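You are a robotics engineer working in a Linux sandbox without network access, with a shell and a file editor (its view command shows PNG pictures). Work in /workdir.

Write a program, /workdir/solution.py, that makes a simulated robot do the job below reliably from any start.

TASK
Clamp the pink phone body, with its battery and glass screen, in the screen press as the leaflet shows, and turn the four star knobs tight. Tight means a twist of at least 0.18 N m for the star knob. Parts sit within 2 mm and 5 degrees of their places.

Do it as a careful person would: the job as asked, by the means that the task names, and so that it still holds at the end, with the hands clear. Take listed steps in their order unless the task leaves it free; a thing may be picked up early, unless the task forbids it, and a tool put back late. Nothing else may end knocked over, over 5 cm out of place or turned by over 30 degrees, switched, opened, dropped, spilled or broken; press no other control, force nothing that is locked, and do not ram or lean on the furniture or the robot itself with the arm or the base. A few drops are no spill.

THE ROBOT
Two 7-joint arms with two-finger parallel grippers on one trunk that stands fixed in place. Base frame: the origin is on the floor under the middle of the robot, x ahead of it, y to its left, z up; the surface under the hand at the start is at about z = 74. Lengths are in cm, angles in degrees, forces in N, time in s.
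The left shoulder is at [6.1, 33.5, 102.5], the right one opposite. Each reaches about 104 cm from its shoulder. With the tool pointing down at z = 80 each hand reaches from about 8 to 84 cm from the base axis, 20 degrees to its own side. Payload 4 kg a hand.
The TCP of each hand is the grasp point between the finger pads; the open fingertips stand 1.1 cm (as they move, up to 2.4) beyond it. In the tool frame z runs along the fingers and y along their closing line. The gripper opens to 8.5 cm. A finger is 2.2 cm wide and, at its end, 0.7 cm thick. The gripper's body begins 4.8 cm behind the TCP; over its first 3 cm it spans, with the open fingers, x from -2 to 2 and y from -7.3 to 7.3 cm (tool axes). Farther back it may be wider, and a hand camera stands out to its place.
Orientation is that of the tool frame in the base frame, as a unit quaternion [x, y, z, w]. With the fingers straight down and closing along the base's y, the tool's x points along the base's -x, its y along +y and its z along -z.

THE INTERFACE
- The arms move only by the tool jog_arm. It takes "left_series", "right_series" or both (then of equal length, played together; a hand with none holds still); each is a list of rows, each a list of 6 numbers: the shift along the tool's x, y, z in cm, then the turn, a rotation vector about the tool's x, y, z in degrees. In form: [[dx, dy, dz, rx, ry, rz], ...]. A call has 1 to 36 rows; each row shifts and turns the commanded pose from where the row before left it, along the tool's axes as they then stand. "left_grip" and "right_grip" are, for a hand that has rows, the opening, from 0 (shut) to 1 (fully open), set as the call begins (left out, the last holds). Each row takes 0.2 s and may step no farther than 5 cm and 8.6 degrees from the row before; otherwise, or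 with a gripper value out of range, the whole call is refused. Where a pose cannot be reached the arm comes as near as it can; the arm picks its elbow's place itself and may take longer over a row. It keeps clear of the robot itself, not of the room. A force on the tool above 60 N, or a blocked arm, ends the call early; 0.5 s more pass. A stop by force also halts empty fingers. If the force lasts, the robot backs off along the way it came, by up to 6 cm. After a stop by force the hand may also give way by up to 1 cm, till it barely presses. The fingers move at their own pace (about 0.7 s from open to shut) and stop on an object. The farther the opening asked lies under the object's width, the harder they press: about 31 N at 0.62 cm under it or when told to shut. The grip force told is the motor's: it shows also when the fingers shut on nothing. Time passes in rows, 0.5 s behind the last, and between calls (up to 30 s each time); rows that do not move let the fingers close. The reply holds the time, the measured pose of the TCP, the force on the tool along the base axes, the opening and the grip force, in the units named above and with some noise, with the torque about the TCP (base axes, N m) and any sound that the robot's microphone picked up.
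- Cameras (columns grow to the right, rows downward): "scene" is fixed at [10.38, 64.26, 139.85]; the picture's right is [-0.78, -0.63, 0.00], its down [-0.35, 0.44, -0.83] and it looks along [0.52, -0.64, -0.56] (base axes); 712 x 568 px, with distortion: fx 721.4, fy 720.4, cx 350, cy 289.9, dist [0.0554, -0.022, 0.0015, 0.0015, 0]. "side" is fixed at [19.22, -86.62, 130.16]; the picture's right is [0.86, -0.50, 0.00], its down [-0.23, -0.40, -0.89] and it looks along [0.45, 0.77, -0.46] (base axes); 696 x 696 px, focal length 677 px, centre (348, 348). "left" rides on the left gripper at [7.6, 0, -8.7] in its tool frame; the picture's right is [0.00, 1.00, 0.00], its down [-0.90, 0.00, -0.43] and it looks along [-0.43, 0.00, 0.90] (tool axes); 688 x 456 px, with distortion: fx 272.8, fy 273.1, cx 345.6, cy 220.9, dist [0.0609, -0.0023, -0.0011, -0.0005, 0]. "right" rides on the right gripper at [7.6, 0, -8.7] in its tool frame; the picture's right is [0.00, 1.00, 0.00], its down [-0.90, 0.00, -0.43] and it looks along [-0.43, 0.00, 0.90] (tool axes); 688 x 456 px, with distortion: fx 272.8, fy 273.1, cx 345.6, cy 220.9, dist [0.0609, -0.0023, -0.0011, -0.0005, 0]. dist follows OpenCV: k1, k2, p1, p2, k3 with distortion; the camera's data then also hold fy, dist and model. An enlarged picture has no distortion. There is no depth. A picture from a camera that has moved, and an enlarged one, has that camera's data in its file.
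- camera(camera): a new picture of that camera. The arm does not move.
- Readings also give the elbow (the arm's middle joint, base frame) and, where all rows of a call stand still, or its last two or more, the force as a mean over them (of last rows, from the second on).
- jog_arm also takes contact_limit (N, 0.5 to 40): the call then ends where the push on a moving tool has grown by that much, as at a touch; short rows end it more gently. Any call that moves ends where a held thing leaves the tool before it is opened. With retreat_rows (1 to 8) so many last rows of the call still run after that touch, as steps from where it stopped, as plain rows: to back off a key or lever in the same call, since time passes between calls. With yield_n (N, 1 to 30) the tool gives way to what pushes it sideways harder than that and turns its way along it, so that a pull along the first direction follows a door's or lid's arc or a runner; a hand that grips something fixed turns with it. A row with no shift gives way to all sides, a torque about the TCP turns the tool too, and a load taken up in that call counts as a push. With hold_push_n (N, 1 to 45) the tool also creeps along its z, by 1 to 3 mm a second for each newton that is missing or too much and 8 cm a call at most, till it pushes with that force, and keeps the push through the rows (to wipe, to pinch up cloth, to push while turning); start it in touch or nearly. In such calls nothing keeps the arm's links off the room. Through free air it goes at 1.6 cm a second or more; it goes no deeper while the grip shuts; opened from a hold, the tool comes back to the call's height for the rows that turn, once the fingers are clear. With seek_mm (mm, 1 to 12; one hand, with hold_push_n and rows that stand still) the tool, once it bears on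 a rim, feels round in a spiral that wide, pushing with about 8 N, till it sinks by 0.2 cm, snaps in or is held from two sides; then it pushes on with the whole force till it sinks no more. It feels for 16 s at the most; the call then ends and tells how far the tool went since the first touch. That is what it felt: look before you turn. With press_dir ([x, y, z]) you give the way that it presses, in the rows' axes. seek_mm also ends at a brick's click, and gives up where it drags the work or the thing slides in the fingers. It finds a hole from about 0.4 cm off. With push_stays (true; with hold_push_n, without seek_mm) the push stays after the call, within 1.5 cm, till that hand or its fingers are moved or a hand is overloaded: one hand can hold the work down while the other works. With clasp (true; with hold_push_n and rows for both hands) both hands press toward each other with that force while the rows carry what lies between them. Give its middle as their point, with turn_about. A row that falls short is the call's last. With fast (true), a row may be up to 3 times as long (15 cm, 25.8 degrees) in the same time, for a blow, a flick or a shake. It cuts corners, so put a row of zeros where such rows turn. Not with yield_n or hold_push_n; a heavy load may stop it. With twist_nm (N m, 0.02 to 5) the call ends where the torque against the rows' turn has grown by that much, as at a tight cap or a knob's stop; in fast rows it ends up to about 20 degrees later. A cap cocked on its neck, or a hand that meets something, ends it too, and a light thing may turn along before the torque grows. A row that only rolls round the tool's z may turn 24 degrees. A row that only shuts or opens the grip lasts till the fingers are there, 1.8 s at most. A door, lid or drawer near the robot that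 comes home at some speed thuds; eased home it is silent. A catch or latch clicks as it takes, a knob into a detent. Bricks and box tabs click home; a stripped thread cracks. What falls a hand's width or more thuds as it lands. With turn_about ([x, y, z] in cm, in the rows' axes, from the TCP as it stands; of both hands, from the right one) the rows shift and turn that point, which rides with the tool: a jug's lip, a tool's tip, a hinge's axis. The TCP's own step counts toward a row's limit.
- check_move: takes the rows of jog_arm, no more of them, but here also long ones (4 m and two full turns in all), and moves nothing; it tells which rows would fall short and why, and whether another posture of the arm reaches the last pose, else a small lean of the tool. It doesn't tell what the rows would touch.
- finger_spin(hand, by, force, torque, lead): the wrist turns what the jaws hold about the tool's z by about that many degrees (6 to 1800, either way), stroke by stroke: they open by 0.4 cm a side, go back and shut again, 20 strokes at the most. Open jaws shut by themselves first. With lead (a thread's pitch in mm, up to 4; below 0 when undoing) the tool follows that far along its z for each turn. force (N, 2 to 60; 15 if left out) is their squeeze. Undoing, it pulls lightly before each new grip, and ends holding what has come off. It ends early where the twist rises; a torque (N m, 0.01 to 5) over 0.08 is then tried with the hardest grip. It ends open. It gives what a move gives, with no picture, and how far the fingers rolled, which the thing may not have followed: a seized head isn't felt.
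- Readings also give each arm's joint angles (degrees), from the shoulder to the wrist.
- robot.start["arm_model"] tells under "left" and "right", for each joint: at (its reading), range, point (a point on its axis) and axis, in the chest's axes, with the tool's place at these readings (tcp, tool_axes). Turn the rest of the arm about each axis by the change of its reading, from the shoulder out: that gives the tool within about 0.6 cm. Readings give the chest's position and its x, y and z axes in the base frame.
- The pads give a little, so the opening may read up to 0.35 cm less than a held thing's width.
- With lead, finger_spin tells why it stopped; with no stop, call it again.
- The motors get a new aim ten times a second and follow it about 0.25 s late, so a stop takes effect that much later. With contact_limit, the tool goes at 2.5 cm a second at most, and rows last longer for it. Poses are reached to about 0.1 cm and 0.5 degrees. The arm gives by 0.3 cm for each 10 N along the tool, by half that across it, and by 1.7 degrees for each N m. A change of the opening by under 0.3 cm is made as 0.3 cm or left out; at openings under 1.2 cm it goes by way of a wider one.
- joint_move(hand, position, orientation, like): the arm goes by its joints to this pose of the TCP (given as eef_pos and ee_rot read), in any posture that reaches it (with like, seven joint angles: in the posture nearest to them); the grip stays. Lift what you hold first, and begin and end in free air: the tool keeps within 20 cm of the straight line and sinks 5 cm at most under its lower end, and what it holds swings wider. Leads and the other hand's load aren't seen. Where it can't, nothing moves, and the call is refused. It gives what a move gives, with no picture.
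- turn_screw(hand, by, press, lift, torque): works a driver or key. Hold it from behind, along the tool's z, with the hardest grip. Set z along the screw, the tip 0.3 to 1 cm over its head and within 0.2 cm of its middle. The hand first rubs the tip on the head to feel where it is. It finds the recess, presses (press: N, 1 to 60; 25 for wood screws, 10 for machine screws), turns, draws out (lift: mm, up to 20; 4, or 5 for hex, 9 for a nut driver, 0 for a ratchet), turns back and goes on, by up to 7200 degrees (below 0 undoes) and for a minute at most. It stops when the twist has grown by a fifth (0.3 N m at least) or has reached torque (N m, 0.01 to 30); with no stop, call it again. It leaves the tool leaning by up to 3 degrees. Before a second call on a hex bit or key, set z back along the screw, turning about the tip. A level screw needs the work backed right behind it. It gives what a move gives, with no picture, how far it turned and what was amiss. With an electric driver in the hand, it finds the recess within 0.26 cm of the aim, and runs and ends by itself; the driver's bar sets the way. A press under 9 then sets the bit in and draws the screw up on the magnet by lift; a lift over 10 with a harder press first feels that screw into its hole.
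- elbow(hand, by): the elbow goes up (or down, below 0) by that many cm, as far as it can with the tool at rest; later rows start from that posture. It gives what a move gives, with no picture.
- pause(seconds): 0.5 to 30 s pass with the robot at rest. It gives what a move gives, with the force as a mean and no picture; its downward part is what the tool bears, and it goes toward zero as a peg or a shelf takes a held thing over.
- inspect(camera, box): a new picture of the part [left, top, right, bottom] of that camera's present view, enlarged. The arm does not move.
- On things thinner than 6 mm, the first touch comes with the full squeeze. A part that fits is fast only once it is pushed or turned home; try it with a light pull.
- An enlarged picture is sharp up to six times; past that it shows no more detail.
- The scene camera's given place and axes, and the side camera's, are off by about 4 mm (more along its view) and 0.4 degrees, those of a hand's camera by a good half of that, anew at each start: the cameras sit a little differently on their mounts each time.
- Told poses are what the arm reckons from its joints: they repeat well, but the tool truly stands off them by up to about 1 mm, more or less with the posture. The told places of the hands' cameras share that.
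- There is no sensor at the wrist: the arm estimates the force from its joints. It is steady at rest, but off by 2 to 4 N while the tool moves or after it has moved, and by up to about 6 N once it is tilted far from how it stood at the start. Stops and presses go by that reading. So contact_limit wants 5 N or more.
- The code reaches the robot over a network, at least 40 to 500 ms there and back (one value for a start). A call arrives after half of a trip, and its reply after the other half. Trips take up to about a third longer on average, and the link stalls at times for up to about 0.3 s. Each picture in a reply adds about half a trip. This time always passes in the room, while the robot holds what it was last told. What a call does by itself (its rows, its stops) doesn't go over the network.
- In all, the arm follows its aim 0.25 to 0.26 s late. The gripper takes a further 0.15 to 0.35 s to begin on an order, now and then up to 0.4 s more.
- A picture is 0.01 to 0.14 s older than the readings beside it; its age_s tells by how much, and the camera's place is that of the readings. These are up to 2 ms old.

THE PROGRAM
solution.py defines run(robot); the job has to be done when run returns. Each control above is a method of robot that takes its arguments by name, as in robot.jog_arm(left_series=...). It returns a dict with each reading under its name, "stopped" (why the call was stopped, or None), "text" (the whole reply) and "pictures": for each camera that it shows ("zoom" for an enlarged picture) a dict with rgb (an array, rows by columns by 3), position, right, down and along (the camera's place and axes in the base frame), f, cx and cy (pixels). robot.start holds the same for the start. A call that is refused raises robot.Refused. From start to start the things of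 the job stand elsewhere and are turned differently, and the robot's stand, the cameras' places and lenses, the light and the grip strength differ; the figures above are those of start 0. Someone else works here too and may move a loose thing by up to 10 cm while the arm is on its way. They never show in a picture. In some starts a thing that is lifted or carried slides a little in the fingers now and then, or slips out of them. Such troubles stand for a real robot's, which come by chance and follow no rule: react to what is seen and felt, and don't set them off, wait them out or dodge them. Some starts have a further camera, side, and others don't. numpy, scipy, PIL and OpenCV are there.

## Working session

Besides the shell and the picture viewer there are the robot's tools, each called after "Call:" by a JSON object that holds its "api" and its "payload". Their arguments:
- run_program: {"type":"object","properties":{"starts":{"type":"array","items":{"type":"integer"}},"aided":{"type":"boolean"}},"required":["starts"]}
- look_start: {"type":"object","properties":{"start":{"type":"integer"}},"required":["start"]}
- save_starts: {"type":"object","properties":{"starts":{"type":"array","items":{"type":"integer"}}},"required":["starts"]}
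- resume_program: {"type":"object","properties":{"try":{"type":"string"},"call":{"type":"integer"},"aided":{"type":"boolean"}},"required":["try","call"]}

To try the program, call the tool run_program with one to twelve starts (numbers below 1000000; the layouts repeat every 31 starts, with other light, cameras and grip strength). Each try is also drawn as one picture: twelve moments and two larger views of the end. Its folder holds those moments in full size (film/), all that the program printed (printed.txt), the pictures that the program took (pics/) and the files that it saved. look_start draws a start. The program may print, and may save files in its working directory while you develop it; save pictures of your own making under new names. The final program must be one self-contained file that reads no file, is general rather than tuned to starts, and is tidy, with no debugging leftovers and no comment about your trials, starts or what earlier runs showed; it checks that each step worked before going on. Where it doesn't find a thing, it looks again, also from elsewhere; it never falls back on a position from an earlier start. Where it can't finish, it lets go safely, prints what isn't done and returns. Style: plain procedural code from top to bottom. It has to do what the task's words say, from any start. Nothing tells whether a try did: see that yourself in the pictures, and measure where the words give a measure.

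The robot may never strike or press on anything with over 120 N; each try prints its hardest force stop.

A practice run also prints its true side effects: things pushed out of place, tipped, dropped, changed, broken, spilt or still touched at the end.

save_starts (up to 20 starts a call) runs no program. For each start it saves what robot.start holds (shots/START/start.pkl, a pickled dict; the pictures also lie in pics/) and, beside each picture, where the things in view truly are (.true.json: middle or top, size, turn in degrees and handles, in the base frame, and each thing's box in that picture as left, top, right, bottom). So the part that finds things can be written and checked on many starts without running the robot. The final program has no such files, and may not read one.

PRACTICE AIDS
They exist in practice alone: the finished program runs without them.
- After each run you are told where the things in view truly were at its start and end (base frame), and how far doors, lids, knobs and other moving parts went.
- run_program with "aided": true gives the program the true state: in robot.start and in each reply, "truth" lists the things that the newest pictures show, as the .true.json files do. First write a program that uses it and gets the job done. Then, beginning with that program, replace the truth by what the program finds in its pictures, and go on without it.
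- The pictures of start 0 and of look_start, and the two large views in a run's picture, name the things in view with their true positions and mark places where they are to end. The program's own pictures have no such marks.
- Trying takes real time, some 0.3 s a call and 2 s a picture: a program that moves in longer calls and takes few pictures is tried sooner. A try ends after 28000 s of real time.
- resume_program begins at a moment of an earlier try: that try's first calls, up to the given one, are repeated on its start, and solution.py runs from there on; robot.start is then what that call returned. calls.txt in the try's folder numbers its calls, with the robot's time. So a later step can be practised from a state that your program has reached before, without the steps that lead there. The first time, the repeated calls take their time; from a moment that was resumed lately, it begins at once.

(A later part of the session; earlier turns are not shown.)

```bash
cd /workdir; for r in runs/03[1-4]*; do echo -n "$r $(ls $r/pics 2>/dev/null | wc -l); "; done; echo; grep -h calibrated runs/0[23]*/printed.txt | awk '{$1=$1};1' | cut -c1-150 | tail -150 | awk '{print}' | cut -d']' -f1 | tail -100
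```

```text
runs/031_start22 450; runs/031_start23 434; runs/031_start24 438; runs/031_start25 138; runs/031_start26 480; runs/033_start25 428; runs/033_start53 428; runs/033_start54 448; runs/033_start55 390; runs/033_start57 430; runs/033_start62 398; runs/033_start63 422; runs/033_start64 506; runs/033_start65 418; runs/033_start66 442; runs/033_start67 452; runs/033_start68 422; runs/034_start69 512; runs/034_start70 404; runs/034_start71 734; runs/034_start72 468; runs/034_start73 468; runs/034_start75 420; runs/034_start76 392; runs/034_start77 464; runs/034_start78 430; runs/034_start80 432; runs/034_start81 416; runs/034_start82 450; 
```

```bash
cd /workdir; cat dev/lg; cat dev/debug.py; ls runs/034_start71 | grep -v dbg_; grep -h calibrated runs/0[23]*/log*.txt | cut -c1-220 | tail -130
```

```text
#!/bin/bash
# lg run from to
awk -v a=$2 -v b=$3 '{n=substr($1,2)+0; if(n>=a&&n<=b)print}' /workdir/runs/$1/log.txt | sed 's/  */ /g; s/ (.* hand): the / /; s/; the commanded.*//; s/force on the tool changed by as much as was asked/force/; s/\[ /[/g; s/ \]/]/g; s/ [0-9]*s\]/]/; s/-0\. /0 /g; s/0\. /0 /g' | cut -c1-${4:-130}

# ======== development only
import pickle as _pk, time as _tm, os as _os
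np.set_printoptions(precision=2,suppress=True,linewidth=220)
_D={'n':0,'k':0,'log':[],'t':_tm.time(),'clock':0}
def note(*a):
    line=' '.join(['[%d %.0fs]'%(_D['n'],_D['clock'])]+[str(round(float(x),2) if isinstance(x,(float,np.floating)) else x) for x in a])
    open('log.txt','a').write(line+'\n')
    if isinstance(a[0],str) and a[0].isupper() and a[0] not in('PLAN','PLACED'): _D['log'].append(line[:90])
def finish():
    print('; '.join(_D['log'])[-600:],'cpu %.0f real %.0f'%(_tm.process_time(),_tm.time()-_D['t']))
def show(tag,shot,*fits):
    img=np.clip(shot['rgb'][:,:,::-1]*1.2,0,255).astype(np.uint8).copy()
    for fit in fits:
        for m in fit['matches']:
            if m['shot']['rgb'] is not shot['rgb']: continue
            px=project(m['shot'],apply(fit['pose'],m['point']))[0];a=agreement(m,fit['pose'],.09)
            for p,w in zip(px,a): cv2.circle(img,(int(p[0]*16),int(p[1]*16)),16,(0,255,0) if w>.5 else (255,0,255),-1,cv2.LINE_AA,4)
    cv2.putText(img,'%d %s %s'%(_D['n'],tag,' '.join('%.2f'%f['share'] for f in fits)),(5,20),0,.7,(0,255,255),2)
    _D['k']+=1
    cv2.imwrite('dbg_%04d_%s.jpg'%(_D['n'],tag.replace(' ','_')),img)
_call=call
def call(job,control,**arguments):
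    r=_call(job,control,**arguments);_D['n']+=1;_D['clock']=r.get('clock',_D['clock'])
    extra=[l for l in r['text'].split('\n') if not l.startswith(('left_','right_','chest','clock','left joints','right joints'))] if control not in('inspect','camera') else []
    if extra: note('   <%s>'%control,' | '.join(extra)[:300])
    return r
def mark(job,name=None):
    if 'shots' in job: job=dict(job,shots=[dict(s,rgb=cv2.imencode('.jpg',np.clip(s['rgb'],0,255).astype(np.uint8),[1,95])[1]) for s in job['shots']])
    _pk.dump({k:v for k,v in job.items() if k not in('robot','now')},open(name or 'job_%04d.pkl'%_D['n'],'wb'))
def resumed(robot):
    import base64,zlib
    job=_pk.loads(zlib.decompress(base64.b64decode(_JOB)));job.update(robot=robot,now=robot.start)
    for h in HANDS: job['aim'][h]=tool(job,h)
    return job
_run=run
def run(robot):
    _run(robot);finish()
calls.txt
film
film.png
job.pkl
job_0062.pkl
job_0089.pkl
job_0115.pkl
job_0141.pkl
job_0157.pkl
job_0182.pkl
job_0286.pkl
job_0308.pkl
job_0330.pkl
job_0353.pkl
job_0375.pkl
job_0392.pkl
job_0415.pkl
job_0440.pkl
job_0481.pkl
job_0496.pkl
job_0521.pkl
job_0535.pkl
job_0551.pkl
job_0575.pkl
job_0601.pkl
job_0627.pkl
job_0654.pkl
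job_0680.pkl
job_0706.pkl
job_0732.pkl
job_0748.pkl
job_0926.pkl
job_1019.pkl
job_1111.pkl
job_1203.pkl
job_1295.pkl
job_1387.pkl
job_1479.pkl
job_1571.pkl
loc_0188.pkl
loc_0194.pkl
loc_0225.pkl
loc_0231.pkl
loc_0279.pkl
loc_0285.pkl
loc_0302.pkl
loc_0308.pkl
loc_0324.pkl
loc_0330.pkl
loc_0347.pkl
loc_0353.pkl
loc_0369.pkl
loc_0375.pkl
loc_0409.pkl
loc_0415.pkl
loc_0431.pkl
loc_0437.pkl
loc_0490.pkl
loc_0496.pkl
loc_0529.pkl
loc_0535.pkl
log.txt
pics
printed.txt
solution.py
[37 58s] calibrated right [-0.2   0.09 -0.08 -0.04  0.05  0.22] [-10.02  60.49  73.96  -0.23  -0.03   0.01] [0.72 0.91 0.83 0.92 0.8  0.87]
[21 29s] calibrated left [ 0.16 -0.   -0.27  0.04 -0.21  0.07] [-10.02  65.48  73.94  -0.19   0.03   0.03] [0.74 0.69 0.84 0.72 0.77 0.73]
[37 56s] calibrated right [ 0.2  -0.09 -0.22  0.01 -0.24  0.03] [-9.98 65.51 73.94 -0.27 -0.21  0.1 ] [0.73 0.73 0.84 0.72 0.77 0.69]
[53 82s] calibrated left [ 0.15 -0.07 -0.28 -0.12 -0.12 -0.34] [-10.01  65.46  73.95  -0.28   0.05   0.41] [0.77 0.71 0.85 0.75 0.8  0.64]
[69 110s] calibrated right [ 0.28 -0.07 -0.23  0.04 -0.51  0.16] [-9.97 65.5  73.93 -0.24 -0.07 -0.04] [0.78 0.82 0.87 0.79 0.81 0.84]
[21 23s] calibrated left [ 0.16  0.23 -0.08 -0.15 -0.12  0.04] [ 0.02 65.42 73.93 -0.3   0.   -0.03] [0.74 0.79 0.86 0.79 0.81 0.81]
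[37 45s] calibrated right [ 0.01  0.04  0.03 -0.01  0.04  0.04] [-0.01 65.55 73.98 -0.29 -0.16  0.1 ] [0.74 0.72 0.84 0.72 0.77 0.68]
[53 67s] calibrated left [ 0.18  0.23 -0.09 -0.14 -0.14  0.03] [ 0.01 65.4  73.94 -0.34  0.   -0.05] [0.81 0.72 0.85 0.7  0.8  0.68]
[69 89s] calibrated right [ 0.04  0.07  0.03 -0.02 -0.01  0.03] [-0.01 65.52 73.99 -0.17 -0.13  0.1 ] [0.78 0.92 0.84 0.86 0.79 0.92]
[21 21s] calibrated left [ 0.1  -0.2   0.36 -0.36  0.3   0.07] [-9.92 60.47 73.96 -0.26 -0.17 -0.04] [0.76 0.69 0.84 0.72 0.77 0.71]
[37 42s] calibrated right [ 0.01 -0.06 -0.19 -0.03 -0.1   0.09] [-10.    60.44  73.97  -0.37  -0.13  -0.02] [0.76 0.74 0.83 0.72 0.8  0.73]
[53 61s] calibrated left [ 0.13 -0.17  0.36 -0.3   0.2   0.12] [-9.94 60.47 73.96 -0.22 -0.03 -0.15] [0.78 0.72 0.84 0.72 0.8  0.72]
[69 82s] calibrated right [ 0.   -0.   -0.18  0.15 -0.1   0.06] [-9.99 60.45 73.92 -0.22 -0.06 -0.02] [0.8  0.66 0.84 0.93 0.8  0.84]
[22 32s] calibrated left [ 0.08  0.2   0.   -0.08 -0.1   0.04] [-14.99  60.58  73.94  -0.05  -0.02  -0.03] [0.82 0.72 0.87 0.71 0.84 0.68]
[38 56s] calibrated right [ 0.05  0.09 -0.2   0.01 -0.37  0.02] [-14.94  60.56  73.99  -0.18   0.03  -0.23] [0.73 0.92 0.85 0.92 0.81 0.89]
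[54 79s] calibrated left [ 0.04  0.19  0.01 -0.13  0.02  0.02] [-14.99  60.59  73.94  -0.11  -0.07   0.03] [0.84 0.66 0.87 0.71 0.82 0.72]
[70 102s] calibrated right [ 0.04  0.1  -0.19 -0.   -0.33 -0.06] [-14.94  60.56  74.    -0.18  -0.01  -0.16] [0.81 0.92 0.85 0.92 0.84 0.86]
[21 23s] calibrated left [ 0.31  0.03  0.18 -0.13 -0.25 -0.  ] [-9.86 60.47 73.91 -0.23 -0.13 -0.05] [0.74 0.69 0.87 0.72 0.81 0.69]
[37 45s] calibrated right [ 0.22 -0.1  -0.04 -0.12 -0.15 -0.01] [-9.94 60.49 73.93 -0.33 -0.24 -0.04] [0.73 0.73 0.84 0.73 0.79 0.69]
[53 66s] calibrated left [ 0.32  0.02  0.16 -0.13 -0.33  0.02] [-9.87 60.45 73.93 -0.25 -0.04 -0.12] [0.81 0.7  0.87 0.72 0.78 0.68]
[69 88s] calibrated right [ 0.22 -0.03 -0.03  0.09 -0.22 -0.03] [-9.96 60.46 73.91 -0.29 -0.05 -0.05] [0.78 0.87 0.84 0.92 0.79 0.91]
[21 26s] calibrated left [ 0.53 -0.02 -0.47  0.11 -0.11  0.14] [-0.06 60.54 73.95 -0.21 -0.07  0.1 ] [0.73 0.69 0.84 0.72 0.82 0.72]
[37 50s] calibrated right [ 0.05 -0.02 -0.41 -0.09  0.02  0.16] [ 0.03 60.52 73.98 -0.23 -0.1   0.08] [0.71 0.69 0.81 0.73 0.78 0.72]
[53 74s] calibrated left [ 0.57 -0.01 -0.47  0.08 -0.22  0.2 ] [-0.08 60.53 73.95 -0.18  0.11 -0.02] [0.77 0.71 0.84 0.72 0.78 0.72]
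[69 98s] calibrated right [ 0.05  0.01 -0.39  0.01  0.01  0.09] [ 0.02 60.49 73.98 -0.12 -0.17  0.14] [0.8  0.93 0.81 0.92 0.75 0.92]
[21 25s] calibrated left [ 0.2  -0.16 -0.22  0.05 -0.19 -0.01] [ 0.05 60.47 73.98 -0.31 -0.02 -0.17] [0.75 0.77 0.83 0.81 0.8  0.75]
[37 48s] calibrated right [ 0.27 -0.03 -0.58 -0.05 -0.06  0.02] [ 0.03 60.49 73.97 -0.32 -0.12  0.09] [0.76 0.77 0.85 0.83 0.81 0.82]
[53 71s] calibrated left [ 0.19 -0.17 -0.2   0.01 -0.18 -0.07] [ 0.04 60.46 73.97 -0.29  0.03 -0.14] [0.78 0.72 0.83 0.72 0.82 0.72]
[69 94s] calibrated right [ 0.31 -0.05 -0.56 -0.09 -0.14  0.07] [ 0.03 60.47 73.96 -0.3  -0.11  0.02] [0.8  0.84 0.82 0.74 0.8  0.73]
[21 23s] calibrated left [ 0.18  0.08  0.33 -0.   -0.43 -0.12] [-9.96 60.51 73.93 -0.14  0.02 -0.11] [0.75 0.69 0.87 0.75 0.8  0.74]
[37 46s] calibrated right [ 0.02  0.08  0.23  0.22 -0.03 -0.21] [-9.93 60.57 73.99 -0.22 -0.13  0.  ] [0.69 0.73 0.82 0.72 0.76 0.73]
[53 67s] calibrated left [ 0.13  0.06  0.32 -0.14 -0.34 -0.16] [-9.98 60.48 73.94 -0.26  0.05 -0.08] [0.82 0.72 0.88 0.72 0.82 0.71]
[69 90s] calibrated right [ 0.07  0.11  0.25  0.28 -0.15 -0.13] [-9.94 60.56 73.97 -0.2  -0.1  -0.1 ] [0.8  0.68 0.83 0.72 0.78 0.85]
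[21 23s] calibrated left [ 0.27 -0.17 -0.09  0.18 -0.31  0.05] [ 5.01 65.53 73.95 -0.24  0.16 -0.01] [0.71 0.7  0.83 0.68 0.77 0.71]
[37 45s] calibrated right [ 0.06 -0.06  0.2   0.28  0.16  0.04] [ 4.89 65.44 73.96 -0.21  0.03 -0.03] [0.8  0.73 0.85 0.94 0.78 0.92]
[53 67s] calibrated left [ 0.23 -0.18 -0.06  0.11 -0.2  -0.03] [ 5.   65.5  73.95 -0.27  0.1   0.02] [0.75 0.72 0.83 0.68 0.78 0.69]
[69 89s] calibrated right [ 0.09 -0.06  0.22  0.26  0.14  0.03] [ 4.9  65.45 73.94 -0.12  0.05 -0.01] [0.78 0.86 0.86 0.92 0.82 0.85]
[21 25s] calibrated left [ 0.35 -0.19 -0.08 -0.14  0.2  -0.71] [ 5.03 65.53 73.92 -0.43 -0.16  0.56] [0.69 0.69 0.81 0.74 0.8  0.65]
[37 50s] calibrated right [-0.11 -0.04  0.02  0.25 -0.22 -0.1 ] [ 4.98 65.61 74.01 -0.05 -0.12 -0.05] [0.73 0.69 0.84 0.68 0.77 0.72]
[53 74s] calibrated left [ 0.42 -0.09 -0.08 -0.02 -0.04 -0.07] [ 5.01 65.49 73.91 -0.23 -0.01 -0.09] [0.76 0.72 0.8  0.71 0.79 0.72]
[69 98s] calibrated right [-0.12 -0.03  0.05  0.31 -0.19 -0.08] [ 4.98 65.58 74.    0.05 -0.23 -0.  ] [0.79 0.54 0.85 0.7  0.76 0.72]
[23 35s] calibrated left [ 0.28 -0.38 -0.21 -0.01 -0.1   0.01] [ 5.05 60.52 73.98 -0.18 -0.08 -0.  ] [0.73 0.65 0.84 0.64 0.77 0.71]
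[39 55s] calibrated right [ 0.07 -0.06  0.43  0.12 -0.01  0.01] [ 5.04 60.5  73.94 -0.32 -0.11 -0.01] [0.82 0.81 0.83 0.84 0.78 0.9 ]
[55 75s] calibrated left [ 0.22 -0.5  -0.18 -0.19  0.08 -0.71] [ 5.05 60.51 73.94 -0.22  0.01  0.68] [0.75 0.65 0.84 0.75 0.81 0.7 ]
[71 95s] calibrated right [ 0.03 -0.12  0.44  0.01  0.14 -0.46] [ 5.04 60.51 73.94 -0.23 -0.18  0.47] [0.77 0.73 0.86 0.56 0.77 0.55]
[21 24s] calibrated left [ 0.39 -0.1  -0.18  0.03 -0.06  0.09] [-10.04  60.55  73.96  -0.15  -0.01  -0.07] [0.74 0.73 0.84 0.82 0.77 0.76]
[37 47s] calibrated right [-0.05  0.12 -0.04 -0.03  0.02 -0.09] [-9.96 60.53 73.98 -0.21 -0.12 -0.07] [0.8  0.83 0.87 0.74 0.82 0.67]
[53 69s] calibrated left [ 0.36 -0.13 -0.16 -0.05  0.04 -0.03] [-10.05  60.52  73.95  -0.23  -0.01   0.02] [0.77 0.69 0.84 0.72 0.81 0.68]
[69 92s] calibrated right [-0.01  0.13 -0.04  0.01 -0.1  -0.11] [-9.96 60.53 73.97 -0.24 -0.05 -0.07] [0.82 0.85 0.86 0.86 0.8  0.75]
[21 29s] calibrated left [ 0.17  0.01 -0.26  0.09 -0.22  0.09] [-10.01  65.47  73.94  -0.23   0.01  -0.  ] [0.75 0.68 0.84 0.72 0.79 0.73]
[37 55s] calibrated right [ 0.21 -0.05 -0.23  0.1  -0.29  0.09] [-9.97 65.51 73.93 -0.14 -0.2   0.02] [0.74 0.82 0.82 0.92 0.77 0.89]
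[21 22s] calibrated left [ 0.32  0.05  0.16 -0.09 -0.28  0.06] [-9.87 60.45 73.92 -0.26 -0.14 -0.1 ] [0.74 0.7  0.86 0.72 0.8  0.76]
[37 45s] calibrated right [ 0.2  -0.11 -0.02 -0.16 -0.12 -0.07] [-9.95 60.48 73.93 -0.32 -0.24  0.01] [0.74 0.72 0.83 0.73 0.8  0.69]
[21 25s] calibrated left [ 0.18 -0.3   0.05  0.02 -0.15 -0.11] [ 0.05 60.48 73.68 -0.29 -0.01 -0.06] [0.75 0.66 0.83 0.68 0.8  0.61]
[37 48s] calibrated right [ 0.27 -0.01 -0.58 -0.04 -0.08  0.08] [ 0.02 60.48 73.97 -0.3  -0.12  0.03] [0.76 0.9  0.85 0.85 0.8  0.93]
[23 34s] calibrated left [ 0.29 -0.38 -0.19 -0.   -0.1  -0.01] [ 5.05 60.52 73.96 -0.21 -0.1   0.02] [0.72 0.64 0.84 0.58 0.78 0.7 ]
[39 55s] calibrated right [ 0.09 -0.05  0.41  0.12 -0.02  0.04] [ 5.03 60.5  73.96 -0.32 -0.13 -0.02] [0.83 0.8  0.85 0.84 0.8  0.9 ]
[21 22s] calibrated left [ 0.39  0.16  0.13 -0.22 -0.14 -0.04] [ 0.   60.39 73.87 -0.46  0.05 -0.06] [0.7  0.96 0.85 0.96 0.82 0.96]
[37 45s] calibrated right [ 0.07 -0.06  0.33  0.07 -0.13  0.02] [-0.07 60.49 73.91 -0.26  0.07 -0.04] [0.82 0.9  0.84 0.95 0.81 0.93]
[21 22s] calibrated left [ 0.17  0.06  0.13 -0.26 -0.23 -0.13] [ 4.98 65.45 73.93 -0.21  0.08 -0.07] [0.71 0.95 0.85 0.96 0.81 0.96]
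[37 44s] calibrated right [ 0.01 -0.03 -0.17  0.05 -0.03 -0.13] [ 4.91 65.46 73.96 -0.21  0.02  0.  ] [0.76 0.96 0.85 0.96 0.77 0.95]
[21 22s] calibrated left [ 0.21  0.23  0.12  0.19 -0.02  0.16] [-4.91 65.52 73.99 -0.14 -0.06 -0.11] [0.77 0.91 0.85 0.96 0.81 0.96]
[37 44s] calibrated right [ 0.08 -0.17 -0.27 -0.23  0.09 -0.22] [-4.97 65.52 73.9  -0.27 -0.25 -0.11] [0.74 0.92 0.81 0.96 0.74 0.91]
[21 22s] calibrated left [ 0.17 -0.17  0.07  0.25 -0.22  0.13] [-10.04  60.58  73.96  -0.1    0.04   0.04] [0.77 0.88 0.84 0.94 0.8  0.92]
[37 44s] calibrated right [-0.01 -0.25 -0.36  0.03 -0.2  -0.22] [-9.98 60.48 73.94 -0.31 -0.1  -0.06] [0.7  0.85 0.85 0.96 0.77 0.87]
[22 30s] calibrated left [ 0.23  0.05  0.09  0.02 -0.27  0.08] [ 5.   60.54 73.92 -0.07  0.03 -0.06] [0.68 0.93 0.84 0.96 0.81 0.93]
[38 52s] calibrated right [-0.02 -0.18  0.18 -0.06  0.03  0.06] [ 4.9  60.49 73.87 -0.26  0.03 -0.  ] [0.82 0.91 0.86 0.96 0.81 0.86]
[21 23s] calibrated left [-0.04 -0.06 -0.31 -0.11 -0.31 -0.1 ] [ 4.97 70.5  73.93 -0.33  0.03 -0.02] [0.76 0.91 0.78 0.96 0.72 0.95]
[37 46s] calibrated right [ 0.12 -0.02 -0.17 -0.09 -0.17  0.01] [ 4.98 70.49 73.95 -0.16 -0.15  0.01] [0.75 0.95 0.82 0.96 0.74 0.81]
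[21 21s] calibrated left [ 0.11  0.3   0.02  0.09 -0.1   0.01] [-5.1  65.46 73.87 -0.38  0.06 -0.02] [0.71 0.93 0.81 0.97 0.77 0.96]
[37 42s] calibrated right [-0.1  -0.01 -0.02  0.05  0.23 -0.2 ] [-5.02 65.49 73.94 -0.36 -0.32  0.02] [0.72 0.93 0.83 0.96 0.79 0.96]
[21 29s] calibrated left [ 0.17 -0.07  0.32 -0.01 -0.07 -0.04] [-10.08  60.58  73.98  -0.07  -0.02  -0.01] [0.78 0.89 0.85 0.96 0.8  0.96]
[37 57s] calibrated right [ 0.03  0.23 -0.43  0.29  0.07  0.31] [-10.02  60.49  73.93  -0.26  -0.01   0.1 ] [0.69 0.97 0.84 0.96 0.76 0.95]
[21 21s] calibrated left [ 0.26 -0.06  0.29  0.08  0.19 -0.01] [ 5.06 60.52 73.95 -0.23 -0.02 -0.09] [0.68 0.91 0.8  0.96 0.8  0.96]
[37 43s] calibrated right [-0.06 -0.08 -0.41  0.24 -0.15  0.06] [ 5.07 60.54 73.99 -0.21 -0.06 -0.1 ] [0.82 0.9  0.86 0.95 0.83 0.93]
[21 21s] calibrated left [-0.06 -0.01 -0.22 -0.14  0.1   0.15] [-5.02 65.5  73.9  -0.14  0.04  0.03] [0.73 0.85 0.86 0.95 0.81 0.96]
[37 41s] calibrated right [-0.07 -0.13  0.17  0.07  0.03  0.01] [-5.07 65.49 73.98 -0.24  0.07 -0.09] [0.72 0.95 0.88 0.96 0.81 0.94]
[21 22s] calibrated left [ 0.06  0.16  0.05  0.09 -0.33 -0.22] [-0.03 60.49 73.89 -0.19  0.1   0.01] [0.71 0.9  0.84 0.96 0.81 0.96]
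[37 43s] calibrated right [-0.12  0.01  0.09  0.17  0.2   0.08] [ 0.   60.48 73.94 -0.3  -0.07 -0.07] [0.71 0.92 0.84 0.96 0.79 0.94]
[21 23s] calibrated left [ 0.36 -0.01 -0.28 -0.02 -0.1  -0.11] [ 4.99 65.52 73.94 -0.22  0.19 -0.09] [0.72 0.95 0.85 0.96 0.78 0.92]
[37 47s] calibrated right [-0.06  0.13 -0.11  0.17  0.05 -0.06] [ 5.06 65.48 73.84 -0.3  -0.06 -0.11] [0.82 0.96 0.85 0.95 0.81 0.96]
[23 40s] calibrated left [ 0.39  0.11 -0.11  0.   -0.14  0.13] [ 5.04 60.53 73.89 -0.29 -0.23  0.25] [0.77 0.91 0.83 0.96 0.81 0.96]
[39 66s] calibrated right [ 0.2  -0.04  0.18  0.42  0.12  0.06] [ 4.96 60.67 74.13 -0.07  0.15 -0.29] [0.79 0.94 0.83 0.96 0.76 0.96]
[21 29s] calibrated left [ 0.05  0.05 -0.12 -0.15  0.1   0.11] [-15.01  65.53  73.97  -0.18   0.05  -0.02] [0.76 0.95 0.85 0.95 0.8  0.96]
[37 58s] calibrated right [ 0.01  0.2  -0.09  0.09  0.06  0.19] [-14.91  65.57  73.93  -0.25  -0.01  -0.13] [0.81 0.93 0.84 0.96 0.77 0.96]
[21 26s] calibrated left [ 0.13 -0.05 -0.    0.13 -0.21  0.02] [-14.98  60.48  73.93  -0.26   0.04   0.03] [0.77 0.9  0.85 0.96 0.76 0.94]
[37 50s] calibrated right [ 0.04 -0.15  0.02  0.07 -0.04 -0.21] [-14.98  60.51  73.96  -0.39  -0.04  -0.06] [0.68 0.96 0.84 0.96 0.76 0.96]
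[21 23s] calibrated left [ 0.25  0.04 -0.36  0.    0.13  0.22] [ 0.09 60.4  73.86 -0.22  0.03 -0.34] [0.7  0.95 0.82 0.91 0.8  0.95]
[37 47s] calibrated right [-0.16 -0.09 -0.12 -0.21 -0.11 -0.07] [ 0.01 60.54 74.01 -0.23 -0.16 -0.1 ] [0.72 0.96 0.85 0.94 0.8  0.92]
[23 33s] calibrated left [ 0.06  0.09  0.18  0.19 -0.26  0.14] [-10.03  65.5   73.91  -0.24   0.05   0.05] [0.76 0.91 0.87 0.96 0.79 0.96]
[39 55s] calibrated right [-0.08 -0.09  0.13 -0.06  0.21 -0.04] [-9.99 65.46 73.94 -0.34 -0.09 -0.1 ] [0.73 0.95 0.85 0.96 0.78 0.86]
[22 28s] calibrated left [-0.09 -0.07 -0.06  0.01 -0.08  0.01] [ 0.11 60.55 74.07 -0.06 -0.14 -0.13] [0.7  0.93 0.84 0.96 0.8  0.91]
[38 52s] calibrated right [-0.08 -0.03 -0.18  0.13 -0.15  0.05] [-0.07 60.48 73.95 -0.26 -0.02  0.03] [0.82 0.91 0.85 0.95 0.8  0.96]
[21 20s] calibrated left [-0.2   0.02 -0.29 -0.01  0.03  0.18] [ 5.03 65.56 73.92 -0.11  0.01  0.07] [0.73 0.94 0.86 0.96 0.79 0.96]
[37 42s] calibrated right [ 0.05 -0.26 -0.18 -0.02 -0.16  0.12] [ 5.01 65.53 73.96 -0.15 -0.09  0.02] [0.78 0.96 0.86 0.96 0.79 0.96]
[21 21s] calibrated left [ 0.32  0.07 -0.17  0.33 -0.2   0.07] [-10.09  65.53  73.9   -0.05   0.15  -0.07] [0.75 0.88 0.85 0.96 0.8  0.96]
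[37 42s] calibrated right [-0.04  0.12 -0.34  0.17  0.02  0.03] [-10.06  65.48  73.91  -0.18  -0.09  -0.01] [0.73 0.96 0.82 0.96 0.73 0.9 ]
[21 22s] calibrated left [ 0.1   0.05 -0.05  0.15 -0.36  0.06] [-0.02 65.58 73.93 -0.08 -0.06 -0.07] [0.73 0.92 0.82 0.96 0.81 0.95]
[37 45s] calibrated right [-0.05 -0.05 -0.7   0.11  0.16  0.26] [-0.04 65.53 73.98 -0.12 -0.06  0.06] [0.75 0.9  0.85 0.96 0.79 0.89]
[21 24s] calibrated left [0.14 0.05 0.24 0.   0.16 0.21] [-4.95 65.44 73.91 -0.38 -0.07 -0.08] [0.76 0.91 0.84 0.96 0.78 0.97]
[37 48s] calibrated right [ 0.06 -0.23 -0.7  -0.1  -0.14 -0.05] [-4.95 65.43 74.02 -0.43 -0.35  0.03] [0.75 0.93 0.8  0.95 0.74 0.9 ]
[21 21s] calibrated left [ 0.18 -0.28  0.12 -0.04  0.06 -0.03] [-9.82 60.56 73.89 -0.11 -0.26 -0.14] [0.75 0.9  0.86 0.96 0.81 0.96]
[37 42s] calibrated right [ 0.31  0.08 -0.39  0.09 -0.36 -0.08] [-9.89 60.64 74.09 -0.03 -0.25 -0.01] [0.72 0.92 0.82 0.96 0.79 0.96]
[21 22s] calibrated left [ 0.23  0.02 -0.    0.01  0.15  0.14] [-14.94  60.53  73.95  -0.14   0.02  -0.  ] [0.79 0.93 0.88 0.94 0.82 0.94]
[37 43s] calibrated right [-0.02 -0.14  0.55  0.09 -0.    0.01] [-15.02  60.49  73.97  -0.2   -0.05  -0.05] [0.73 0.95 0.87 0.96 0.79 0.91]
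[21 25s] calibrated left [ 0.15  0.05 -0.47 -0.22  0.   -0.06] [-10.    60.61  73.94  -0.06   0.09  -0.13] [0.76 0.89 0.86 0.94 0.8  0.94]
[37 51s] calibrated right [-0.02  0.28 -0.15 -0.06 -0.09 -0.09] [-9.98 60.55 73.95 -0.26  0.01 -0.1 ] [0.76 0.91 0.84 0.92 0.78 0.9 ]
[21 21s] calibrated left [ 0.04  0.    0.26  0.08 -0.01  0.1 ] [ 5.   60.51 73.97 -0.19  0.01 -0.01] [0.74 0.92 0.84 0.96 0.81 0.94]
[37 42s] calibrated right [-0.13 -0.01 -0.05 -0.02  0.02 -0.05] [ 5.03 60.46 73.95 -0.36 -0.14 -0.02] [0.79 0.91 0.85 0.95 0.78 0.94]
[21 23s] calibrated left [ 0.18  0.03 -0.66  1.14  0.04 -0.08] [-9.96 60.86 74.08  1.08 -0.79  0.09] [0.88 0.8  0.94 0.54 0.92]
[37 47s] calibrated right [-0.06 -0.24  0.29  0.05 -0.25 -0.19] [-9.94 60.4  73.87 -0.35 -0.13 -0.11] [0.69 0.96 0.82 0.96 0.75 0.91]
[21 26s] calibrated left [ 0.03 -0.15  0.11 -0.06 -0.31  0.08] [ 4.98 70.53 73.93 -0.17  0.07  0.  ] [0.72 0.94 0.84 0.96 0.8  0.93]
[37 51s] calibrated right [-0.05  0.05 -0.   -0.04  0.21  0.17] [ 5.03 70.45 73.91 -0.23 -0.13 -0.04] [0.79 0.96 0.84 0.96 0.76 0.86]
[21 28s] calibrated left [ 0.02  0.02  0.07  0.15 -0.14 -0.03] [-4.94 65.48 73.94 -0.13  0.01 -0.04] [0.81 0.96 0.87 0.94 0.82 0.92]
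[37 55s] calibrated right [-0.03 -0.1   0.22  0.07 -0.03  0.09] [-4.9  65.55 73.97 -0.23 -0.1  -0.15] [0.73 0.93 0.87 0.96 0.8  0.96]
[21 23s] calibrated left [ 0.04  0.02 -0.13 -0.1   0.11  0.03] [-0.07 60.54 73.93 -0.15  0.07 -0.01] [0.72 0.92 0.84 0.96 0.82 0.83]
[37 46s] calibrated right [-0.17 -0.27  0.22 -0.13 -0.04  0.04] [ 0.03 60.48 73.93 -0.22  0.   -0.1 ] [0.7  0.93 0.87 0.88 0.77 0.96]
[21 22s] calibrated left [ 0.34 -0.09  0.32 -0.02  0.07  0.13] [-10.03  60.43  73.91  -0.34   0.04  -0.  ] [0.77 0.91 0.86 0.94 0.82 0.94]
[37 44s] calibrated right [ 0.12 -0.13 -0.34  0.12 -0.11  0.19] [-10.03  60.49  73.97  -0.38  -0.01  -0.08] [0.76 0.93 0.82 0.96 0.79 0.96]
[21 25s] calibrated left [ 0.12 -0.07 -0.16 -0.03 -0.17  0.09] [-10.03  60.5   73.92  -0.18   0.01   0.  ] [0.67 0.96 0.73 0.96 0.75 0.93]
[37 48s] calibrated right [-0.06  0.12 -0.1   0.06 -0.22 -0.04] [-9.99 60.51 73.98 -0.22 -0.18 -0.04] [0.71 0.96 0.73 0.94 0.73 0.88]
[21 21s] calibrated left [ 0.15 -0.08  0.01 -0.09 -0.06  0.09] [ 5.   65.48 73.9  -0.34 -0.07  0.09] [0.7  0.88 0.86 0.93 0.81 0.93]
[37 44s] calibrated right [ 0.13  0.02  0.04  0.02 -0.07  0.08] [ 4.98 65.48 73.94 -0.26 -0.11  0.07] [0.74 0.96 0.85 0.96 0.8  0.94]
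[21 24s] calibrated left [ 0.18  0.08 -0.08 -0.25  0.09  0.04] [ 5.08 60.47 74.02 -0.3  -0.17 -0.1 ] [0.71 0.86 0.79 0.96 0.75 0.96]
[37 49s] calibrated right [-0.4  -0.32 -0.19  0.17 -0.01 -0.02] [ 5.   60.46 73.96 -0.33 -0.01 -0.16] [0.81 0.77 0.82 0.96 0.75 0.93]
[21 28s] calibrated left [ 0.31 -0.08 -0.29 -0.06  0.07 -0.19] [ 4.99 60.53 73.98 -0.21 -0.07 -0.03] [0.77 0.92 0.82 0.96 0.79 0.9 ]
[37 56s] calibrated right [ 0.11  0.03 -0.12  0.08 -0.1   0.04] [ 4.96 60.58 73.98 -0.14  0.05 -0.09] [0.8  0.96 0.82 0.86 0.75 0.96]
[21 27s] calibrated left [ 0.1  -0.15  0.06 -0.17 -0.08  0.06] [-10.01  60.56  73.92  -0.12   0.07  -0.13] [0.76 0.92 0.83 0.96 0.78 0.96]
[56 84s] calibrated left [ 0.07 -0.2   0.05 -0.35 -0.03 -0.02] [-10.    60.52  73.93  -0.27   0.1   -0.07] [0.77 0.86 0.85 0.89 0.8  0.94]
[72 112s] calibrated right [-0.31 -0.19 -0.79 -0.09 -0.09 -0.14] [-10.01  60.49  73.97  -0.21   0.03  -0.14] [0.81 0.92 0.83 0.96 0.77 0.87]
```

```bash
cd /workdir; cp -r src dev/src_034; cat dev/ed.py; grep -n "PADS" src/*; grep -n -A14 "^def pads\|^PADS" src/c_parts.py src/b_shapes.py | head -50; cat src/c_parts.py
```

```text
def sub(f,a,b):
    f='/workdir/src/'+f if '/' not in f else f
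    s=open(f).read(); assert s.count(a)==1,(f,a,s.count(a)); open(f,'w').write(s.replace(a,b))
def fn(f,name,text):
    import re
    f='/workdir/src/'+f
    s=open(f).read(); m=re.search(r'^def %s\(.*?\n\n\n'%name,s,re.S|re.M); assert m,name
    open(f,'w').write(s[:m.start()]+(text.strip('\n')+'\n\n\n' if text.strip() else '')+s[m.end():])
src/c_parts.py:61:PADS = join(*[solid([(oblong(0.975, 0.39, 0, -0.125, y), z) for z in (-2.6, 1.15)], DARK, spacing=0.1)
src/c_parts.py:63:PADS = subset(PADS, (PADS["point"][:, 2] > -2.2)
src/c_parts.py:64:              & ((abs(PADS["point"][:, 1]) < 4.6) | (PADS["point"][:, 2] > 0.4)))
src/f_look.py:59:                         look(job, hand, apply(at, PADS["point"] * (1, 1.1, 1)))))
src/f_look.py:76:            fit = max((refine([fingers], PADS, at, (0.3, 0.3, 0.4, 0.2, 0.2, 0.2), reach)
src/c_parts.py:61:PADS = join(*[solid([(oblong(0.975, 0.39, 0, -0.125, y), z) for z in (-2.6, 1.15)], DARK, spacing=0.1)
src/c_parts.py-62-              for y in (-4.675, 4.675)])
src/c_parts.py:63:PADS = subset(PADS, (PADS["point"][:, 2] > -2.2)
src/c_parts.py-64-              & ((abs(PADS["point"][:, 1]) < 4.6) | (PADS["point"][:, 2] > 0.4)))
src/c_parts.py-65-
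src/c_parts.py-66-# size: the box round it; period: the turn after which it looks the same; width: between the jaws;
src/c_parts.py-67-# side: the heights between which the jaws can bear; tips: the fingertips' height over its foot;
src/c_parts.py-68-# entry: the height in the press at which it meets its seat; play: the room that it has there;
src/c_parts.py-69-# pushes: the forces with which it is seated, one after the other as far as needed.
src/c_parts.py-70-KINDS = {
src/c_parts.py-71-    "guide": dict(name="corner guide", size=(2.6, 2.6, 2.4), period=360, width=2.6, side=(0.0, 2.4),
src/c_parts.py-72-                  tips=0.9, entry=PIN_TOP, play=0.07, pushes=(12, 22, 34)),
src/c_parts.py-73-    "body": dict(name="phone body", size=(12.4, 5.8, 0.7), period=360, width=5.8, side=(0.1, 0.7),
src/c_parts.py-74-                 tips=0.05, entry=GUIDE_TOP, play=0.06, pushes=(6, 10)),
src/c_parts.py-75-    "battery": dict(name="battery", size=(7.0, 4.0, 0.4), period=360, width=4.0, side=(0.0, 0.4),
src/c_parts.py-76-                    tips=0.12, entry=MAT_TOP + 0.7, play=0.1, pushes=()),
src/c_parts.py-77-    "glass": dict(name="glass screen", size=(12.4, 5.8, 0.3), period=180, width=5.8, side=(0.0, 0.3),
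# ---------------------------------------------------------------- the parts

PLATE_TOP, MAT_TOP, PIN_TOP, GUIDE_TOP, STUD_TOP = 1.4, 1.6, 2.3, 3.8, 5.9
BENCH, BENCH_FRONT, RACK_TOP, LEAFLET_SLOPE = 74.0, 24.0, 1.0, 62.0
CORNERS = ((1, 1), (-1, 1), (-1, -1), (1, -1))
STUDS = [(3.6 * sx, 4.8 * sy) for sx, sy in CORNERS]
GUIDE_AT = (5.95, 2.65)
GUIDE_HOLES = ((-0.7, 0.8), (0.8, -0.7))

MAT = solid([(oblong(6.1, 2.8), PLATE_TOP), (oblong(6.1, 2.8), MAT_TOP)], RED)
SHAPES = {
    "press": join(
        solid([(oblong(9.4, 6.1), 0.2), (oblong(9.5, 6.2), 0.3), (oblong(9.5, 6.2), 1.3),
               (oblong(9.4, 6.1), PLATE_TOP)], ANY),
        MAT,
        *[solid([(circle(0.3, x, y, 12), PLATE_TOP), (circle(0.3, x, y, 12), STUD_TOP - 0.2),
                 (circle(0.2, x, y, 12), STUD_TOP)], ANY) for x, y in STUDS]),
    "guide": join(
        solid([(ell(0.015), 0.015), (ell(0.015), 2.385)], ORANGE, spacing=0.15),
        *[patch(circle(0.26, x, y), 2.4, DARK) for x, y in GUIDE_HOLES],
        *[underside(circle(0.26, x, y), DARK) for x, y in GUIDE_HOLES]),
    "body": join(
        solid([(oblong(6.1, 2.8, 0.6), 0), (oblong(6.2, 2.9, 0.7), 0.1),
               (oblong(6.2, 2.9, 0.7), 0.7)], PINK),
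        patch(oblong(1.5, 2.4, 0, 4.2), 0.7, GREEN), patch(oblong(0.45, 2.2, 0, -5.4), 0.7, GREEN)),
    "battery": join(
        solid([(oblong(3.5, 2.0, 0.1), 0.02), (oblong(3.5, 2.0, 0.1), 0.38)], DARK),
        patch(oblong(3.42, 0.49, 0, 0, 1.44), 0.4, LIGHT),
        patch(oblong(1.55, 0.43, 0, -1.55, -1.18), 0.4, LIGHT)),
    "glass": join(
        solid([(oblong(6.2, 2.9, 0.7), 0), (oblong(6.2, 2.9, 0.7), 0.25)], DARK),
        *[patch(oblong(0.08, 1.08, 0, x), 0.3, LIGHT) for x in (-5.55, 5.55)]),
    "foam": solid([(oblong(6.15, 2.85, 0.7), 0), (oblong(6.15, 2.85, 0.7), 0.6)], GREEN),
    "plate": solid([(oblong(6.2, 2.9, 0.7), 0.03), (oblong(6.2, 2.9, 0.7), 0.97)], ANY, creased=True),
    "bar": join(
        solid([(oblong(6.0, 0.9, 0.2), 0), (oblong(6.0, 0.9, 0.2), 1.0)], ANY, creased=True),
        *[patch(circle(0.38, x), 1.0, DARK) for x in (-4.8, 4.8)],
        *[underside(circle(0.38, x), DARK) for x in (-4.8, 4.8)]),
    "knob": join(
        solid([(circle(1.345, count=48, lobe=0.11), 0.9), (circle(1.345, count=48, lobe=0.11), 1.75),
               (circle(1.22, count=48, lobe=0.1), 2.0)], DARK),
        patch(circle(1.22, count=48, lobe=0.1), 2.0, ANY),
        solid([(circle(0.71), 0), (circle(0.71), 0.9)], ANY),
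        underside(circle(0.71), ORANGE), underside(circle(0.33), DARK)),
}

# A skin is the outside of a part that has one tone; of the press, it is the rubber mat.
TONES = {"press": 42, "guide": 60, "body": 6, "battery": "dark", "glass": "dark", "foam": 175,
         "plate": -117, "bar": "grey", "knob": "dark"}
SKINS = {kind: subset(shape, (shape["face1"] != shape["face2"]).any(1)) for kind, shape in SHAPES.items()}
SKINS["press"] = MAT
# Over the dark inside of the phone, the battery and the glass can be lighter than their ground.
HUELESS = {kind: dict(shape, hue=shape["hue"] * shape["marked"][:, None]) for kind, shape in SHAPES.items()}
OVER_PRESS = dict(SHAPES, battery=HUELESS["battery"], glass=HUELESS["glass"])
BRASS, CELL = 78, 0.25

LEAFLET = moved(join(patch(oblong(21.0, 14.85, 0, 0, 14.85), 0, LIGHT, 1.0),
                     patch(oblong(5.3, 3.45, 0, 12.7, 4.6), 0, DARK, 0.5),
                     patch(oblong(1.5, 1.6, 0, 12.7, 4.6), 0, BLUE, 0.5)), turn(x=LEAFLET_SLOPE))
# The open fingers as the hand's camera sees them, with their rounded corner left off.
PADS = join(*[solid([(oblong(0.975, 0.39, 0, -0.125, y), z) for z in (-2.6, 1.15)], DARK, spacing=0.1)
              for y in (-4.675, 4.675)])
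PADS = subset(PADS, (PADS["point"][:, 2] > -2.2)
              & ((abs(PADS["point"][:, 1]) < 4.6) | (PADS["point"][:, 2] > 0.4)))

# size: the box round it; period: the turn after which it looks the same; width: between the jaws;
# side: the heights between which the jaws can bear; tips: the fingertips' height over its foot;
# entry: the height in the press at which it meets its seat; play: the room that it has there;
# pushes: the forces with which it is seated, one after the other as far as needed.
KINDS = {
    "guide": dict(name="corner guide", size=(2.6, 2.6, 2.4), period=360, width=2.6, side=(0.0, 2.4),
                  tips=0.9, entry=PIN_TOP, play=0.07, pushes=(12, 22, 34)),
    "body": dict(name="phone body", size=(12.4, 5.8, 0.7), period=360, width=5.8, side=(0.1, 0.7),
                 tips=0.05, entry=GUIDE_TOP, play=0.06, pushes=(6, 10)),
    "battery": dict(name="battery", size=(7.0, 4.0, 0.4), period=360, width=4.0, side=(0.0, 0.4),
                    tips=0.12, entry=MAT_TOP + 0.7, play=0.1, pushes=()),
    "glass": dict(name="glass screen", size=(12.4, 5.8, 0.3), period=180, width=5.8, side=(0.0, 0.3),
                  tips=0.0, entry=GUIDE_TOP, play=0.06, pushes=(5,)),
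    "foam": dict(name="foam pad", size=(12.3, 5.7, 0.6), period=180, width=5.7, side=(0.0, 0.6),
                 tips=0.12, entry=GUIDE_TOP, play=0.1, pushes=()),
    "plate": dict(name="pressure plate", size=(12.4, 5.8, 1.0), period=180, width=5.8, side=(0.0, 1.0),
                  tips=0.22, entry=GUIDE_TOP, play=0.06, pushes=(6, 10)),
    "bar": dict(name="cross bar", size=(12.0, 1.8, 1.0), period=180, width=1.8, side=(0.0, 1.0),
                tips=0.22, entry=STUD_TOP, play=0.12, pushes=(7, 14)),
    "knob": dict(name="star knob", size=(2.8, 2.8, 2.0), period=60, width=2.8, side=(0.9, 1.75),
                 tips=0.55, entry=STUD_TOP, play=0.1, pushes=()),
}

HOVER, LET_GO, KNOB_OPEN, REGRIP = 1.5, 0.8, 3.6, 28.0
FEELING = np.array([(0, 0), (0, 0), (1, 0), (-1, 0), (0, 1), (0, -1), *CORNERS,
                    (2.5, 0), (-2.5, 0), (0, 2.5), (0, -2.5)])

SEATS = {
    "guide": [shift(sx * GUIDE_AT[0], sy * GUIDE_AT[1], PLATE_TOP) @ turn(z=90 * k)
              for k, (sx, sy) in enumerate(CORNERS)],
    "body": [shift(z=MAT_TOP)],
    "battery": [shift(-1.2, 0, MAT_TOP + 0.3)],
    "glass": [shift(z=MAT_TOP + 0.7)],
    "foam": [shift(z=MAT_TOP + 1.0)],
    "plate": [shift(z=MAT_TOP + 1.6)],
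    "bar": [shift(x, 0, MAT_TOP + 2.6) @ turn(z=90) for x in (-3.6, 3.6)],
    "knob": [shift(*STUDS[k], MAT_TOP + 3.6) for k in (1, 3, 0, 2)],
}
```

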